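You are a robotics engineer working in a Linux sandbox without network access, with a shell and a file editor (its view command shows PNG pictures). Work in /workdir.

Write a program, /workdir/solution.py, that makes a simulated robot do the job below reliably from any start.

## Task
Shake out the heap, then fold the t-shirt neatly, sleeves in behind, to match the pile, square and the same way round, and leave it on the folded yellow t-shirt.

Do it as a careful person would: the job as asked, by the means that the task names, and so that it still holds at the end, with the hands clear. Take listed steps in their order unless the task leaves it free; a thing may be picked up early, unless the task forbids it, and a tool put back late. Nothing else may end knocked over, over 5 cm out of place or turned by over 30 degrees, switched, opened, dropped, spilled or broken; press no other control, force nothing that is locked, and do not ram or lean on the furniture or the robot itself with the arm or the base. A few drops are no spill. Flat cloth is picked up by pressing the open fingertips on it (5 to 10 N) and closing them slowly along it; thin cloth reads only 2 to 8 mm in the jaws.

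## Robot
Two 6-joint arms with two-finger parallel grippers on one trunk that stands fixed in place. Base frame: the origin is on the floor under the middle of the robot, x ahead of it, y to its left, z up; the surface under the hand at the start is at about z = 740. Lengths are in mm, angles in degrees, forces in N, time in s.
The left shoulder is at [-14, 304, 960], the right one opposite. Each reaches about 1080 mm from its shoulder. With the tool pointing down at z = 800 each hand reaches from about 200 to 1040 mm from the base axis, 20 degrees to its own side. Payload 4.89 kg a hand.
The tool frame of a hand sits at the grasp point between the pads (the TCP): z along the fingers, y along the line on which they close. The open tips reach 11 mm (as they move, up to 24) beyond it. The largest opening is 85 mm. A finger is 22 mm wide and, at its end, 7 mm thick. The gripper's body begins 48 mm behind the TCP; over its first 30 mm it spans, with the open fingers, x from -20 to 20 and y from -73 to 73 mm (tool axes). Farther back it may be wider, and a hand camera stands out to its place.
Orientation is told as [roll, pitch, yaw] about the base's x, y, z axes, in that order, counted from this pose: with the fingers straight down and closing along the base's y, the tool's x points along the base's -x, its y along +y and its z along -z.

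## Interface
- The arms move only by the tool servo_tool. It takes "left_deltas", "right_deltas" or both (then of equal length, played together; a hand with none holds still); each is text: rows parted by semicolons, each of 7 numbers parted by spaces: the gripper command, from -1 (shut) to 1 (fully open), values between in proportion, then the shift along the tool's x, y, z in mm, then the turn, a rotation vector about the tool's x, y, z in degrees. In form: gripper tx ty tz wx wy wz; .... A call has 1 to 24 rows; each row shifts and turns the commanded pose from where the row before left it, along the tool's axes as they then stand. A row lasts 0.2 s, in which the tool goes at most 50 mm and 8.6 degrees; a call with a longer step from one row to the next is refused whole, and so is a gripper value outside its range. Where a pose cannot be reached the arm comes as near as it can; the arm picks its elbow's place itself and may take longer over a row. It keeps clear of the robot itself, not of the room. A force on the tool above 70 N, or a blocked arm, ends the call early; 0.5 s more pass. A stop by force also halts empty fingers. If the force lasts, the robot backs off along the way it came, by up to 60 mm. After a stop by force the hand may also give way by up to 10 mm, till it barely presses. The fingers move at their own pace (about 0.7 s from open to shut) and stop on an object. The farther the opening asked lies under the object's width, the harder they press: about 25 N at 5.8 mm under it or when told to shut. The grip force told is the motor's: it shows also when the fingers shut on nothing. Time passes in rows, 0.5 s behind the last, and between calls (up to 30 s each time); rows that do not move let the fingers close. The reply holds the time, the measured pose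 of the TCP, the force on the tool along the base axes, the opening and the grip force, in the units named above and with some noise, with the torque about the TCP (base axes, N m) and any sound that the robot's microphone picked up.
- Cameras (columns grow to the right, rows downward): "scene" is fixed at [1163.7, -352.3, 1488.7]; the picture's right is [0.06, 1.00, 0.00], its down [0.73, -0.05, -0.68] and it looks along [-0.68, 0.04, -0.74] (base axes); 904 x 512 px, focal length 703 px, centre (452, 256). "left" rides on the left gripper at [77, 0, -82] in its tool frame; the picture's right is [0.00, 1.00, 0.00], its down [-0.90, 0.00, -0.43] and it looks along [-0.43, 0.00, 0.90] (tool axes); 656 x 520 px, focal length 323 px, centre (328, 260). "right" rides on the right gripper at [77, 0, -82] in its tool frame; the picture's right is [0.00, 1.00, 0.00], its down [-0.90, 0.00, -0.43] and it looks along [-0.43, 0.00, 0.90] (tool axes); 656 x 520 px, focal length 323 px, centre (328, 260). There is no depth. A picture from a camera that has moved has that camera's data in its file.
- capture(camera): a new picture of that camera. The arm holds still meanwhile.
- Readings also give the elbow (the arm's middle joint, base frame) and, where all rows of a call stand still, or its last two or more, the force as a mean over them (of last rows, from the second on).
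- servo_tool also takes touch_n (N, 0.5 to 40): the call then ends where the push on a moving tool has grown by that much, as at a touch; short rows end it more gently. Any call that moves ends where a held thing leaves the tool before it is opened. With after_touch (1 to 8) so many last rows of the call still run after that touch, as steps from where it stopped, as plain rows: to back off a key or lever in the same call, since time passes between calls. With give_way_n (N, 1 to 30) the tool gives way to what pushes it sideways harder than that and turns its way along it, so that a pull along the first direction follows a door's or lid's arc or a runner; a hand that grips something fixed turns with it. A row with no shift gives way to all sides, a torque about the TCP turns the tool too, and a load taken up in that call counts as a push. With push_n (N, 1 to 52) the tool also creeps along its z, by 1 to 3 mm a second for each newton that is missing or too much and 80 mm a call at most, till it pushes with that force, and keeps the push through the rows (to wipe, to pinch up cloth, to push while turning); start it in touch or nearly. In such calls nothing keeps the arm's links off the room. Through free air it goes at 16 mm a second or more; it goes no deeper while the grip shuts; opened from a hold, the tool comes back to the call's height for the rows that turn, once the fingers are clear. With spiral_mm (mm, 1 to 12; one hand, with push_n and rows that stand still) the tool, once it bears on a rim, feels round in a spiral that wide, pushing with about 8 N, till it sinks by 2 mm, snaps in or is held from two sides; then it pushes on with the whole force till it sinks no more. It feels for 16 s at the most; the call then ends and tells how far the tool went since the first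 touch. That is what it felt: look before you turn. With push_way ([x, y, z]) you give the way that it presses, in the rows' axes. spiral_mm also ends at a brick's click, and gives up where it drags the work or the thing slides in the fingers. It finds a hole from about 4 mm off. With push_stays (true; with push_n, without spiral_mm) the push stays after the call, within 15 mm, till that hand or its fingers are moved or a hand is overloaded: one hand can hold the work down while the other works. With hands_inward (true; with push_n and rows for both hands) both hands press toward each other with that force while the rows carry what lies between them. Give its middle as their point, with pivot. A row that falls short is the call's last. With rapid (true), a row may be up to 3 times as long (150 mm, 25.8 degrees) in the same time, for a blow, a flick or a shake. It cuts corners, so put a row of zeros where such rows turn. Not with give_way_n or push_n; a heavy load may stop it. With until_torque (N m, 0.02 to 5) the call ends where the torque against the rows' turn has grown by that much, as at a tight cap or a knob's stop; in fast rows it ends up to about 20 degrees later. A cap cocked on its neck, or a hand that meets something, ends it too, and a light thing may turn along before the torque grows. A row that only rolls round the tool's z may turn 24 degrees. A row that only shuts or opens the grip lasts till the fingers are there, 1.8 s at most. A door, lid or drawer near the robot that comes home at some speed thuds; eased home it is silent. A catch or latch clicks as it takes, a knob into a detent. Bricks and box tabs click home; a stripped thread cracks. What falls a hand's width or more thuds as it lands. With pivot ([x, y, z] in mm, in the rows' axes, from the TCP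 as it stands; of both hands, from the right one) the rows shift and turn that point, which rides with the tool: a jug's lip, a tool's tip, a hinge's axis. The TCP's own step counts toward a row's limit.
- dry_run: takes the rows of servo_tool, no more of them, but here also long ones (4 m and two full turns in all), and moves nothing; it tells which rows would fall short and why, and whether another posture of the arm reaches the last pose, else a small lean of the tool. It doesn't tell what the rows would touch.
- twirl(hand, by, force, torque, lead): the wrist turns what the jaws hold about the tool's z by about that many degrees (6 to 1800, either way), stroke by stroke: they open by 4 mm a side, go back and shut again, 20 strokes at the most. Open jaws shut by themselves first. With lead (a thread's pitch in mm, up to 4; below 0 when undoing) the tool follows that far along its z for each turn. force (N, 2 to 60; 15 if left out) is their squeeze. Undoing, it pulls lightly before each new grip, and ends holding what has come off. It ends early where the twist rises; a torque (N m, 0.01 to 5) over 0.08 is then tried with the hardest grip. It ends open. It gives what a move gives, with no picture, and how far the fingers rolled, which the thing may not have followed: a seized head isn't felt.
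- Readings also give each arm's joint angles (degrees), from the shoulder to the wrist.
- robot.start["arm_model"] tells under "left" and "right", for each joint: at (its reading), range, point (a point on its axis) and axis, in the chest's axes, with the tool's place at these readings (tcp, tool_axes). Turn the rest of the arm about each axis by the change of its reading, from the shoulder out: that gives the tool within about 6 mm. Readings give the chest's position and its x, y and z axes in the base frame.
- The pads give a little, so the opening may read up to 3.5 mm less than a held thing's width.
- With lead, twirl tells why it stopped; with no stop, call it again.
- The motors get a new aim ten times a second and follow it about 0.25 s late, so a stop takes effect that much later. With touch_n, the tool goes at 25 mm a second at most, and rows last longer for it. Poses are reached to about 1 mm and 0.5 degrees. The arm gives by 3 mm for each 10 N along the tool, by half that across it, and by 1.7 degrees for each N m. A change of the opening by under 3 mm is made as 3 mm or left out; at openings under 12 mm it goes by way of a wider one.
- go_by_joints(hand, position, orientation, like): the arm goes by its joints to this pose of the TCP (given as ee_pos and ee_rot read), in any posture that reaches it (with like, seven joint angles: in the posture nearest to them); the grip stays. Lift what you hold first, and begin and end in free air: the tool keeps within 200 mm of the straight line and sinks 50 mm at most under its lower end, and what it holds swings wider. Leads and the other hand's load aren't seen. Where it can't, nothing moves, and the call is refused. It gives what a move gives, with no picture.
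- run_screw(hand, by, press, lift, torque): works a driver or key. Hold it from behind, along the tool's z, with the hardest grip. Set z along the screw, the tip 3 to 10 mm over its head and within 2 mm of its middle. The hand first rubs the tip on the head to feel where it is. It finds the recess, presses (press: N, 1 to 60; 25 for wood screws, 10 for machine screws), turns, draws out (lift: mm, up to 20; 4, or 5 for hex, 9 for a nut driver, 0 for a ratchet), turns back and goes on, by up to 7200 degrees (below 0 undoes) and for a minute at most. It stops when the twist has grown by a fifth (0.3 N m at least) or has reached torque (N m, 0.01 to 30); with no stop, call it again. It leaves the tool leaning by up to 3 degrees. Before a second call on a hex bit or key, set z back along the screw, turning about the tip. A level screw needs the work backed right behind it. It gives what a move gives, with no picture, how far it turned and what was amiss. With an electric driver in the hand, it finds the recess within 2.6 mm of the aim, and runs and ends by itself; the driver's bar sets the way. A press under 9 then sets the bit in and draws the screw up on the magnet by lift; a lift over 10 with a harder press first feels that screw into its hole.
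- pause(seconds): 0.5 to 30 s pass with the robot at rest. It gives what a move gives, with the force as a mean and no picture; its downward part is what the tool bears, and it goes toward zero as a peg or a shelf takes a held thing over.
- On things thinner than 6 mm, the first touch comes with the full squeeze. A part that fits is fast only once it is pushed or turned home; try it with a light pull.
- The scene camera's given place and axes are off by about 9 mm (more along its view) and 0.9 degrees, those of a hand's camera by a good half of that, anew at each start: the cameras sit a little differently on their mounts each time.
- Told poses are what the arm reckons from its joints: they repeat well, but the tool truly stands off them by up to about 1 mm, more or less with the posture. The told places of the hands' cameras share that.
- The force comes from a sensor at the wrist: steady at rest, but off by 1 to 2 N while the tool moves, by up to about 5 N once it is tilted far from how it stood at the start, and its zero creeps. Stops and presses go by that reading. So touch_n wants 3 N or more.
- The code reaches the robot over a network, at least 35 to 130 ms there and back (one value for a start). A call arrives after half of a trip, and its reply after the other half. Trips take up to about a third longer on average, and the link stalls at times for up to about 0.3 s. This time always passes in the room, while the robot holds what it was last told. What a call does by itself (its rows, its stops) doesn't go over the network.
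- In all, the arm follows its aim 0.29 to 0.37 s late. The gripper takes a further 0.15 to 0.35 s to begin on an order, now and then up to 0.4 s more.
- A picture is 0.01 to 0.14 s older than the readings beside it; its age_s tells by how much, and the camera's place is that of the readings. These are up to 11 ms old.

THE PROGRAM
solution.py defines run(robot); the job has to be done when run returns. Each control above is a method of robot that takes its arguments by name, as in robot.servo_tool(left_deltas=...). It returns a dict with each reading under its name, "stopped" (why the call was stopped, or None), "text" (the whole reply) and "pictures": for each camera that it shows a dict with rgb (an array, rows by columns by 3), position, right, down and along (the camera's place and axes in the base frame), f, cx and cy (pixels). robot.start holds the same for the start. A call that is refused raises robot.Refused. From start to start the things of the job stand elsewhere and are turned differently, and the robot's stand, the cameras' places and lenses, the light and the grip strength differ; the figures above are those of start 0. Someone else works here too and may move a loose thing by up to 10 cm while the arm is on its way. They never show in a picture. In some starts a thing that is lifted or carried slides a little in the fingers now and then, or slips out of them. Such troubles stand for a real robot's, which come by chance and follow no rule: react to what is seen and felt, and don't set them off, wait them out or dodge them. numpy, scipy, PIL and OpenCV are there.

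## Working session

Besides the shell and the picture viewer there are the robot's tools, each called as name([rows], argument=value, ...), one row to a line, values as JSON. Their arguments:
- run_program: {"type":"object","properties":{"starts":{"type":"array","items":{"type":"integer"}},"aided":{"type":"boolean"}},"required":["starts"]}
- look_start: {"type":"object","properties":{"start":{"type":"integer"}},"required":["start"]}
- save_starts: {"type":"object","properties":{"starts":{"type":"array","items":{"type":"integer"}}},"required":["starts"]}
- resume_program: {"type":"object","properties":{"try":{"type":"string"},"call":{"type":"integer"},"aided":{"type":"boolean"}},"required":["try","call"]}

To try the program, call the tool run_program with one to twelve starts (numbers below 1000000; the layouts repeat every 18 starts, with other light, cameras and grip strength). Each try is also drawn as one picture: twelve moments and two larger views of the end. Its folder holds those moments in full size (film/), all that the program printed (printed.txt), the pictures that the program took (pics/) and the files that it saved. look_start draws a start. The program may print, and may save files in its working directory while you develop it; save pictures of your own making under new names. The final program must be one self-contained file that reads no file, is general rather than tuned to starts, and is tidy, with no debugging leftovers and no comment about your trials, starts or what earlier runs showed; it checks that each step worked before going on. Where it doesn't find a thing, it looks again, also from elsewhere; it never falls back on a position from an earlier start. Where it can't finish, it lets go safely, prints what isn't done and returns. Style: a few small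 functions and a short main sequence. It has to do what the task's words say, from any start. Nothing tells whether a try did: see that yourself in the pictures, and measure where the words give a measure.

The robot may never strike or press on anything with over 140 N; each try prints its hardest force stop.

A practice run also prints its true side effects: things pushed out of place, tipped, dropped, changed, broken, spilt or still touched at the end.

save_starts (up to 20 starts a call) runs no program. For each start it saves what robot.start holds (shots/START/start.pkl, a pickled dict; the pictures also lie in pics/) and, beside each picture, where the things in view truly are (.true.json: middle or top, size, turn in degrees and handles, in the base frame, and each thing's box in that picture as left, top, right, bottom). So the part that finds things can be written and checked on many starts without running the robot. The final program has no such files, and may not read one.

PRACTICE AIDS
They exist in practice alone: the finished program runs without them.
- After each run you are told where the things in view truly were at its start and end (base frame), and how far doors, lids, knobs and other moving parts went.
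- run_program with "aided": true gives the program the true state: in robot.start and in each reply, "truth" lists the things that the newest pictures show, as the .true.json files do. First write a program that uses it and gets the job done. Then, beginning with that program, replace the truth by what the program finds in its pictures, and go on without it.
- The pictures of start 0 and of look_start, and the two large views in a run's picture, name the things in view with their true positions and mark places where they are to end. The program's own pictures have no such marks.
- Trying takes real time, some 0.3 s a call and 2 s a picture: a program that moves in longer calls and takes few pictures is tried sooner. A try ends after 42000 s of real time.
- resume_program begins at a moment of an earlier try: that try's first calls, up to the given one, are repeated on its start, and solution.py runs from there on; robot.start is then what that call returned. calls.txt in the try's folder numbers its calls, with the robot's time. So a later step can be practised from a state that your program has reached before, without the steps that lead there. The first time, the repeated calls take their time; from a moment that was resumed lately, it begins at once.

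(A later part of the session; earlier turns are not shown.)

```bash
cd /workdir; cat src/e_fold.py; cat dev/hook.py dev/v1.py dev/b.sh
```

```text
# ---------------------------------------------------------------- folding
SIDE_ROLL = {-1: 16.0, 1: 10.0}  # by how much the near and the far fold round and open out
END_ROLL = 34.0                  # what the rounding of the last fold takes
HEM_TAPER = 5.0                  # the hem half is folded narrower, so that it stays hidden
HEM_PINCH = 60.0                 # how far above the hem a side is taken
FLAP_LEAN = 15.0


def see_again(a, pile, flat):
    """A close look at the shirt, with the flat cut kept on its neckline."""
    now = see_shirt(a, pile, flat.place(CUT_MIDDLE), 430)
    flat.follow(now)
    return now


def fold_over(a, edge, goal, bite):
    """Turn a flap over, so that this point of its edge comes to lie at the goal, and stroke its edge flat."""
    ahead, opening = unit(goal - edge), bite + 10
    spot = edge + ahead * (bite - opening / 2)
    if spot[0] < 14:
        spot, bite = spot + ahead * (14 - spot[0]), bite + 14 - spot[0]
    pinch(a, {"right": (spot, grip(a, "right", spot, heading(ahead) + 90))}, opening)
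    yaw, end = a.yaw("right"), goal - ahead * (bite + 8)
    reach, legs = np.linalg.norm(end - spot) / 2, []
    for share, rise in ((0.12, 0.5), (0.35, 1.0), (0.65, 1.0), (0.9, 0.4), (1.0, 0.0)):
        tips, rotation = a.pose("right", at(spot + (end - spot) * share, 19 + 0.55 * reach * rise), yaw)
        rotation = swing(-FLAP_LEAN * share, heading(ahead)) @ rotation
        legs.append({"right": (tips - tip_reach(SHUT) * rotation[:, 2], rotation)})
    a.must(*legs, step=25 if reach < 80 else 35)
    slipped = a.width("right") < EMPTY
    a.go({"right": (None, None, 22.0)})
    a.go({"right": (a.pos("right") + at(ahead * 30, 0),), "step": 15}, {"right": (a.pos("right") + at(ahead * 42, 60),)})
    if slipped:
        raise Missed("the flap slipped out of the hand")


def flap_edge(shape, side, part):
    """How far out, and how far up, the hem or the sleeve of one side is taken."""
    out, v = side * shape[:, 0], shape[:, 1]
    band, spare = (v > 200, 25) if part == "sleeve" else (abs(v - v.min() - HEM_PINCH) < 12, 5)
    level = np.median(v[band & (out > out[band].max() - spare)])
    return out[abs(v - level) < 4].max(), level


def fold_flap(a, pile, flat, side, part, deeper):
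    """Turn a part of one side over, to where it belongs by the shirt's shape when flat."""
    out, v = flap_edge(flat.own(see_again(a, pile, flat).edge), side, part)
    flat_out, flat_v = flap_edge(flat.shape, side, part)
    narrower, upward = (2.5, 10) if part == "sleeve" else (HEM_TAPER, 5)
    line = pile.size[0] / 2 - SIDE_ROLL[side] - narrower
    if out - line > 35:
        fold_over(a, *flat.place([(side * out, v), (side * (2 * line - flat_out), flat_v + upward)]), 28 + deeper)


def see_folded(a, pile, collar, height):
    shirt = see_shirt(a, pile, (175, 0), height)
    return Stack(shirt.mask, shirt.printed, collar)


def slide_nearer(a, pile, deeper):
    """Draw the strip sideways by its near edge; tells whether the left hand now reaches all along it."""
    strip = see_folded(a, pile, (0, 1), 430)
    if not -40 < strip.size[0] - pile.size[0] < 15 or strip.sticks_out() > 25:
        raise Trouble("the sides are not folded in straight")
    spots = {h: strip.place((extent(strip.edge, 0, (v - 5, v + 5))[0] + 12 + deeper, v)) for h, v in zip(HANDS, (115, -125))}
    if max(spot[0] for spot in spots.values()) < 110:
        return True
    goals = {h: (spot[0] - strip.place((0, strip.own(spot)[1]))[0] + 160, spot[1]) for h, spot in spots.items()}
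    if not a.reaches("left", *a.pose("left", at(spots["left"], 18))):
        spots, goals = {"right": spots["left"]}, {"right": (140, spots["left"][1])}
    pinch(a, {h: (spot, grip(a, h, spot, heading(strip.ahead))) for h, spot in spots.items()}, 40)
    a.must({h: carry_at(a, h, goal, 6, a.yaw(h)) for h, goal in goals.items()}, step=15)
    release(a, *spots, opening=40)
    return len(spots) == 2


def fold_in_half(a, pile, deeper):
    """Both hands take the shoulders, draw the strip after them and lay its collar half on its hem half."""
    strip = see_folded(a, pile, (0, 1), 430)
    sides = extent(strip.edge, 0, strip.size[1] / 2 - np.array([60, 40])) + (20, -16)
    spots = [(u, min(extent(strip.edge, 1, (u - 2, u + 2), 4)[1] - 15, strip.size[1] / 2 - 27) - deeper) for u in sides]
    crease = strip.size[1] / 2 - pile.size[1] - END_ROLL
    spots, goals = strip.place(spots), strip.place([(u, 2 * crease - v) for u, v in spots])
    draw = max(70, -65 - goals[0][1])
    tops, goals = spots + (draw - 58) * strip.ahead, goals + draw * strip.ahead
    line = heading(strip.ahead) - 90
    pinch(a, {"left": (spots[0], grip(a, "left", spots[0], line)), "right": (spots[1], tool(line, -10))}, 40, least=1.6)
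    rotation = a.rot("right")

    def stop(places, z):
        return {"left": carry_at(a, "left", places[0], z), "right": tips_at(places[1], z, rotation)}
    a.must(stop(spots, 20), stop(spots + (tops - spots) * 0.25, 100), stop(tops, 130), step=25)
    check_hold(a, *HANDS)
    a.must(*[stop(tops + (goals - tops) * share, 20 + 145 * rise)
             for share, rise in ((0.25, 1.0), (0.5, 1.0), (0.8, 0.45), (0.96, 0.08), (1.0, 0.0))], step=30)
    release(a, *HANDS, opening=30)


def fold(a, pile, shirt):
    """Sides and sleeves onto the back, then in half."""
    a.wide, flat = False, see_shirt(a, pile, shirt.place(CUT_MIDDLE), 430)
    for side in SIDE_ROLL:
        for part in ("hem", "sleeve"):
            until_gripped(fold_flap, a, pile, flat, side, part)
    if not any(until_gripped(slide_nearer, a, pile) for _ in range(3)):
        raise Trouble("the left hand does not reach the t-shirt")
    until_gripped(fold_in_half, a, pile)


# ---------------------------------------------------------------- onto the pile
# The left hand does not reach the pile's far end, so the collar is swung there. Per row: how far the hands are
# from their farthest place, their height over the pile, and the lean of the left one.
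SWING = [(-80, 272, 73), (-160, 277, 70), (-84, 308, 73), (0, 266, 76), (0, 218, 73), (-3, 86, 66), (-40, 54, 62)]
HANDS_APART = 66.0


class Crease:
    """Both hands side by side on the folded shirt's crease."""

    def __init__(self, a, packet, bite):
        middle = extent(packet.edge, 0, np.array([20, 40]) - packet.size[1] / 2).mean()
        spots = [(u, extent(packet.edge, 1, (u - 5, u + 5))[0] + bite) for u in middle + np.array([0.5, -0.5]) * HANDS_APART]
        self.spots = left, right = packet.place(spots)
        self.a, self.middle, self.line, self.span = a, (left + right) / 2, heading(right - left), np.linalg.norm(right - left) + 5

    def take(self):
        """The left hand pinches as upright as it can, and then leans out of the right one's way."""
        a, (left, right) = self.a, self.spots
        a.must({"right": tips_at(right + 110 * way(self.line), 120, tool(self.line)), "step": FAST})
        lean = next((t for t in range(14, 50, 3) if a.reaches("left", *tips_at(left + (8, 0), 0, tool(self.line, t)))
                     and a.can({"left": tips_at(left, 0, tool(self.line, t))})), 50)
        pinch(a, {"left": (left, tool(self.line, lean))}, level=8, least=2.0)
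        a.must({"left": tips_at(left, 9, tool(self.line, max(lean, 44)))})
        try:
            pinch(a, {"right": (right, tool(self.line, -7))}, level=8, least=2.0)
        except Missed:
            release(a, "left")
            raise

    def ends(self, middle, line):
        return [middle + side * self.span / 2 * way(line) for side in (-1, 1)]

    def stop(self, middle, z, line, lean, **more):
        a, (left, right) = self.a, self.ends(middle, line)
        toward = a.toward("left", left) + np.interp(line, (44, 46, 70, 85), (10, 0, 0, 15))
        rotation = tool(line, max(lean, a.lean("left", at(left, z + 10), line)), toward)
        return {"left": tips_at(left, z, rotation), "right": carry_at(a, "right", right, z, line), **more}

    def resting(self, middle, z, line, lean, **more):
        """A stop with the fingers leaning toward the collar, and along the crease as nearly as they took it."""
        for hand, spot, forward, taken in zip(HANDS, self.ends(middle, line), (60, lean), (15, -16)):
            poses = [tips_at(spot, z, swing(forward, line - 90) @ tool(line, taken + change))
                     for change in sorted(range(-50, 51, 5), key=abs)]
            more[hand] = next((pose for pose in poses if self.a.reaches(hand, *pose)), poses[0])
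        return more

    def leave(self, back):
        """The left fingers slip out while the right ones still hold."""
        a = self.a
        for hand, opening in zip(HANDS, (38.0, 28.0)):
            a.go({hand: (a.pos(hand) + 4 * UP, None, opening)})
            a.go({hand: (a.pos(hand) + at(40 * back, 6),)}, {hand: (a.pos(hand) + at(85 * back, 35),), "step": 45}, step=20)


def see_packet(a, pile):
    packet = see_folded(a, pile, (0, -1), 330)
    if (abs(packet.size - pile.size - (-6, 12)) > 24).any() or packet.sticks_out() > 18 or area(packet.printed) < area(pile.printed):
        raise Trouble("the fold does not match the pile")
    return packet


def put_on_pile(a, pile, deeper):
    """Hang the folded shirt from its crease, swing its collar over the pile and draw it back until it lies square."""
    packet = see_packet(a, pile)
    hold, line, last = Crease(a, packet, 13 + deeper / 2), heading(pile.ahead) + 90, pile.place((0, 25 - pile.size[1] / 2))

    def over(along, z, lean):
        return hold.stop(pile.place((0, along)), pile.top + z, line, lean)
    far = next((s for s in range(40, -60, -4) if all(a.reaches("left", *over(s + 6, *row[1:])["left"]) for row in SWING[3:6])), None)
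    if far is None:
        raise Trouble("the left hand does not reach the pile")
    hold.take()
    a.must(*[hold.stop(hold.middle + shift * packet.ahead, z, hold.line, lean, step=step)
             for shift, z, lean, step in ((0, 25, 46, 12), (30, 110, 46, 25), (65, 272, 50, 30))],
           hold.stop((hold.middle + pile.centre) / 2 - (40, 0), pile.top + 262, (hold.line + line) / 2, 68),
           over(far, 262, 76), {"rows": 2}, step=35)
    check_hold(a, *HANDS)
    a.go(*[over(far + along, z, lean) for along, z, lean in SWING], step=149)
    ends = [[hold.resting(last, pile.top + z, line, lean, step=20) for z in (28, 23)] for lean in (13, 0)]
    a.go(*next((end for end in ends if a.can(*end)), ends[-1]))
    hold.leave(-pile.ahead)
    return packet


def flaws(a, pile, packet):
    """What is amiss with the shirt on the pile. Its print tells where its collar is."""
    now = see_pile(a, [pile.centre], pile.top + 18)
    if area(now.printed) < 0.7 * area(packet.printed):
        return ["its print is hidden"]
    collar = now.print_top() + (packet.size[1] / 2 - packet.own(packet.print_top())[1]) * now.ahead
    own = now.own(MAP_POINTS) - now.own(collar)
    plain = ((distance_from(~now.mask) > 22) & (distance_from(now.printed) > 13)
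             & (np.linalg.norm(own + (0, 20), axis=-1) > 72) & ((abs(own[..., 0]) > 16) | (own[..., 1] > -150)))
    found = {"it is too large": (now.size - pile.size).max() > 24,
             "it overhangs the pile": (abs(pile.own(now.place(now.edge))) - pile.size / 2).max() > 23,
             "a part sticks out": now.sticks_out() > 13,
             "its collar is out of place": abs(pile.own(collar) - (0, pile.size[1] / 2)).max() > 20,
             "it is creased": area(now.creased & plain) > 200}
    return [flaw for flaw, there in found.items() if there]


def fetch_from_pile(a, pile):
    """Take the shirt off the pile, if it lies on it or against it."""
    now = see_pile(a, [pile.centre, *SEARCH], pile.top)
    for part in (now.mask, *blobs(now.mask & (distance_from(pile.mask) > 25), 2000)):
        spot = MAP_POINTS[part][distance_from(~part)[part].argmax()]
        level = feel(a, spot, pile.top + 55, -10)
        if level > pile.top + 2.5 or level < pile.top - 15:
            shake_out(a, (spot, grip(a, "right", spot, heading(pile.ahead))), level)
            return see_pile(a, [pile.centre, *SEARCH], pile.top)
    return now


# ---------------------------------------------------------------- the job
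ATTEMPTS, LAST_BEGINNING = 4, 1400.0


def attempt(a, pile):
    fold(a, pile, spread(a, pile))
    pile = see_pile(a, [pile.centre, *SEARCH], pile.top)
    amiss = flaws(a, pile, until_gripped(put_on_pile, a, pile))
    if amiss:
        raise Trouble(", ".join(amiss))


def keep_trying(a, pile):
    """A fold that did not come out neat is shaken out and begun anew."""
    for number in range(ATTEMPTS):
        try:
            return attempt(a, fetch_from_pile(a, pile) if number else pile)
        except Trouble:
            let_go(a)
            if number == ATTEMPTS - 1 or a.state["clock"] > LAST_BEGINNING:
                raise


def run(robot):
    a = Arms(robot)
    try:
        find_table(a)
        keep_trying(a, find_pile(a))
    except Trouble as trouble:
        let_go(a)
        print("The t-shirt is not neatly folded on the pile:", trouble)


# ---- development only
import pickle, time, sys, traceback
LOG = open('log.txt', 'w', buffering=1)
def log(*x): print(*x, file=LOG)
np.set_printoptions(precision=1, suppress=True, linewidth=200)
T0 = time.time(); S = dict(n=0, rec=None, file=None, a=None, truth=None)
class Late(BaseException): pass
def callers():
    f, out = sys._getframe(2), []
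    while f: out.append(f.f_code.co_name); f = f.f_back
    return out
def say(a, tag):
    log('%-14s #%d t=%.1f wall=%.0f' % (tag, a.robot.n, a.state['clock'], time.time() - T0), *['| %s %s F%s w%.1f' % (h[0], np.round(a.pos(h)), np.array(a.state[h + '_contact_force']) @ a.axes, a.width(h)) for h in HANDS])
def truth(a):
    for t in S['truth'] or []:
        if 'printed' in t['name']:
            log('      TRUE hem', np.round(a.local(t['own_corners'][:2])).tolist(), 'slv', np.round(a.local(t['own_corners'][2:])).tolist(), 'neck', np.round(a.local(t['neck'])).tolist(), 'open', t['lies_open'], 'top', round(t['top_z'] - a.origin[2]))
            p = [p for p in S['truth'] if p['name'] == 'yellow pile']
            if p and np.linalg.norm(np.subtract(p[0]['top'], t['centre'])[:2]) < 160:
                th = wrap(p[0]['yaw'] + 135, 180) - 45; own = lambda q: np.round((np.array(q) - p[0]['top']) @ turn_z(th)).astype(int).tolist()
                log('      ONPILE hem', own(t['own_corners'][:2]), 'slv', own(t['own_corners'][2:]), 'neck', own(t['neck']), 'corners', own(t['corners']), 'thick', t['top_z'] - p[0]['top'][2])
def dump(): pickle.dump(S['rec'], open(S['file'], 'wb'))
def mark(marks=(), lines=()): S['rec']['marks'] += list(marks); S['rec']['lines'] += list(lines); dump()
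def peek(a, tag):
    r = a.robot.capture(camera='scene'); say(a, tag); truth(a); cv2.imwrite('s%03d_%s.jpg' % (a.state['clock'], tag), r['pictures']['scene']['rgb'][..., ::-1])
class Spy:
    def __init__(s, robot): s.r = robot; s.start = robot.start; s.Refused = robot.Refused; s.n = 0; s.t = robot.start['clock']
    def __getattr__(s, name):
        def call(**kw):
            s.n += 1; r = getattr(s.r, name)(**kw)
            if name == 'capture': S['truth'] = r.get('truth'); return r
            if name == 'dry_run':
                if 'fall short' in r['text']: log('   #%d DRY' % s.n, r['text'][:300])
                return r
            extra = [l for l in r.get('text', '').split('\n') if not l.startswith(('clock', 'left_', 'right_', 'left joints', 'right joints', 'chest', 'picture')) and l.strip()]
            rows = max([len(v.split(';')) for k, v in kw.items() if k.endswith('deltas')] + [0])
            if (r.get('stopped') or extra or r['clock'] - s.t > rows * 0.2 + 2.5) and 'changed by as much' not in str(r.get('stopped')):
                log('   #%d' % s.n, name, callers()[1:4], 'rows', rows, 'took %.1f' % (r['clock'] - s.t), 'STOP' if r.get('stopped') else '', ' / '.join(extra)[:300] or r.get('stopped') or '')
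            s.t = r.get('clock', s.t); return r
        return call
def wrapf(owner, name, before=None, after=None):
    get, put = (owner.__getitem__, owner.__setitem__) if isinstance(owner, dict) else (lambda n: getattr(owner, n), lambda n, f: setattr(owner, n, f))
    inner = get(name)
    def hooked(*x, **k):
        if before: before(*x, **k)
        r = inner(*x, **k)
        if after: after(r, *x, **k)
        return r
    put(name, hooked)
def _look(view, a):
    name = next(n for n in callers() if n not in ('hooked', 'look_down', 'see_shirt', 'see_again', 'see_folded', '<listcomp>', 'see_pile'))
    S['n'] += 1; S['file'] = 'k%03d_%02d_%s.pkl' % (a.state['clock'], S['n'], name.replace('_', '-'))
    S['rec'] = {'marks': [], 'lines': [], 'view': (view.rgb, view.origin, view.axes, view.f, view.centre), 'frame': (a.origin, a.axes), 'truth': S['truth'], 'pos': {h: a.pos(h) for h in HANDS}, 'rot': {h: a.rot(h) for h in HANDS}, 'clock': a.state['clock'], 'call': a.robot.n, 'lens': a.lens_shift}
    dump(); say(a, 'look ' + name); truth(a)
def _shirt(s, a, *x, **k):
    if 'spread' in callers() or 'fold' == callers()[1]:
        log('SHIRT A%.0f hem%.1f side%.1f top%.2f' % (s.area / 1000, s.shows('hem'), s.shows('side'), s.shows('top')), 'UP%d' % area(s.printed) * bool(s.printed.any()), 'HEM' * bool(s.shows_hem()), 'NECK' * bool(s.shows_neck()), 'FLAT' * bool(s.lies_flat()))
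        if s.area > 70000: mark(lines=[s.place(np.r_[CUT_POLYGON, CUT_POLYGON[:1]])])
        if 'spread' in callers() and a.state['clock'] > S['deadline'] and not s.lies_flat() and not s.shows_hem(): raise Late
def _stack(_, s, *x):
    log('STACK', callers()[1:4], s.centre, round(heading(s.ahead), 1), s.size, 'out %.0f' % s.sticks_out(), 'print', area(s.printed), s.own(middle_of(s.printed)) if s.printed.any() else '', 'W', *[extent(s.edge, 0, (v - 5, v + 5)).round().astype(int) for v in np.linspace(-1, 1, 5) * (s.size[1] / 2 - 30) - 8])
    mark(lines=[s.place(np.array([(1, 1), (1, -1), (-1, -1), (-1, 1), (1, 1)]) * s.size / 2)])
def _trouble(self, *x): Exception.__init__(self, *x); log('TROUBLE', type(self).__name__, *x, [n for n in callers() if n != 'hooked'][:4]); say(S['a'], 'trouble')
def _must(_, a, *stops, **k):
    if 'put_on_pile' in callers()[1:3] and callers()[1] != 'pinch':
        if k.get('step') in (35, 149): peek(a, {35: 'above', 149: 'landed'}[k['step']])
        elif len(stops) == 2 and callers()[1] == 'put_on_pile': peek(a, 'rest')
    if 'leave' in callers()[1:3] and 'left' in stops[0] and len(stops) == 2: peek(a, 'leftout')
def _neat(ok, a, pile, packet):
    log('FLAWS', ok); peek(a, 'done')
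    for d in ((70, -70), (-70, 70)): look_down(a, pile.centre + d, 380, -90)
    extra(a, pile)
def extra(a, pile): pass
G = globals(); Trouble.__init__ = _trouble
wrapf(Arms, '__init__', after=lambda _, a, r: S.update(a=a)); wrapf(Arms, 'look', after=_look); wrapf(Arms, 'go', after=_must); wrapf(Stack, '__init__', after=_stack)
wrapf(G, 'see_shirt', after=_shirt); wrapf(G, 'flaws', after=_neat)
wrapf(G, 'pinch', lambda a, picks, *x, **k: mark([p[0] for p in picks.values()]), lambda _, a, *x, **k: say(a, 'pinched'))
wrapf(G, 'fold_over', lambda a, edge, goal, *x: mark([edge, goal]))
wrapf(G, 'see_again', after=lambda now, a, pile, flat: (log('pose', flat.pose, 'widths', [extent(flat.own(now.edge), 0, (v - 5, v + 5)).round().tolist() for v in (30, 110, 190, 300, 380)]), mark(lines=[flat.place([(s * 90, -20), (s * 90, 450)]) for s in (-1, 1)])))
wrapf(G, 'feel', after=lambda z, a, *x: log('felt', x, z))
wrapf(G, 'find_pile', after=lambda _, a: log('FRAME', heading(a.axes[:, 0]), a.origin @ a.axes, 'lens', a.lens_shift))
wrapf(Hold, 'stretch_and_shake', after=lambda _, h, *x: say(h.a, 'taut %.0f' % h.span)); wrapf(Hold, 'lay', lambda h, *x: log('lay', x))
KEYS = {(1164, -352): 0, (1032, -130): 1, (741, 300): 2, (1006, -540): 3, (1053, -514): 4, (789, 331): 5, (1158, -554): 6, (931, 207): 7, (836, -784): 8, (725, -909): 9, (1143, -616): 10, (1272, -522): 11, (1213, -544): 12, (1180, -9): 13, (1224, -219): 14, (962, 271): 15, (1060, -595): 16, (1493, -104): 17}
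def lane(robot):
    p = robot.start['pictures']['scene']['position']
    return min(KEYS.items(), key=lambda k: abs(k[0][0] - p[0]) + abs(k[0][1] - p[1]))[1]
def setup(robot): pass
_run = run
def run(robot):
    S['deadline'] = robot.start['clock'] + 290
    try:
        setup(robot); _run(Spy(robot))
    except BaseException as e:
        log(traceback.format_exc()); print('EXC', repr(e)[:150])
def extra(a, pile):
    if a.state['clock'] > 400: return
    R = tool(heading(pile.ahead))
    for v in (20, -15, -50):
        P = lambda z: tips_at(pile.place((0, v)), pile.top + z, R, 75)
        a.go({'right': (*P(55), 75.0)}, step=70); a.go({'right': P(12)}, step=8, touch_n=4); say(a, 'pat'); a.go({'right': P(60)})
    look_down(a, pile.centre, 400, -90); peek(a, 'patted')
    if S['lane'] % 3 == 0: fetch_from_pile(a, pile); peek(a, 'fetched'); see_shirt(a, pile)
def setup(robot):
    global ATTEMPTS, HEM_PINCH, SIDE_ROLL, FLAP_LEAN
    ATTEMPTS, n = 1, lane(robot); n = S['lane'] = n if n < 6 else n - 6
    HEM_PINCH = [50, 72][n % 2]; FLAP_LEAN = [15, 32][n // 2 % 2]
    if n // 4 == 1 or n in (9, 10): SIDE_ROLL = {1: 10.0, -1: 16.0}
    log('VARIANT', HEM_PINCH, FLAP_LEAN, list(SIDE_ROLL))
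#!/bin/bash
cd /workdir; cat src/*.py "${@}" > solution.py
if [[ "$*" == *v1.py* ]]; then sed -i 's/raise Trouble("the sides are not/log("WOULD the sides are not/; s/raise Trouble("the fold does not/log("WOULD the fold does not/' solution.py; fi
python3 -c "import ast;ast.parse(open('solution.py').read())"; date
```

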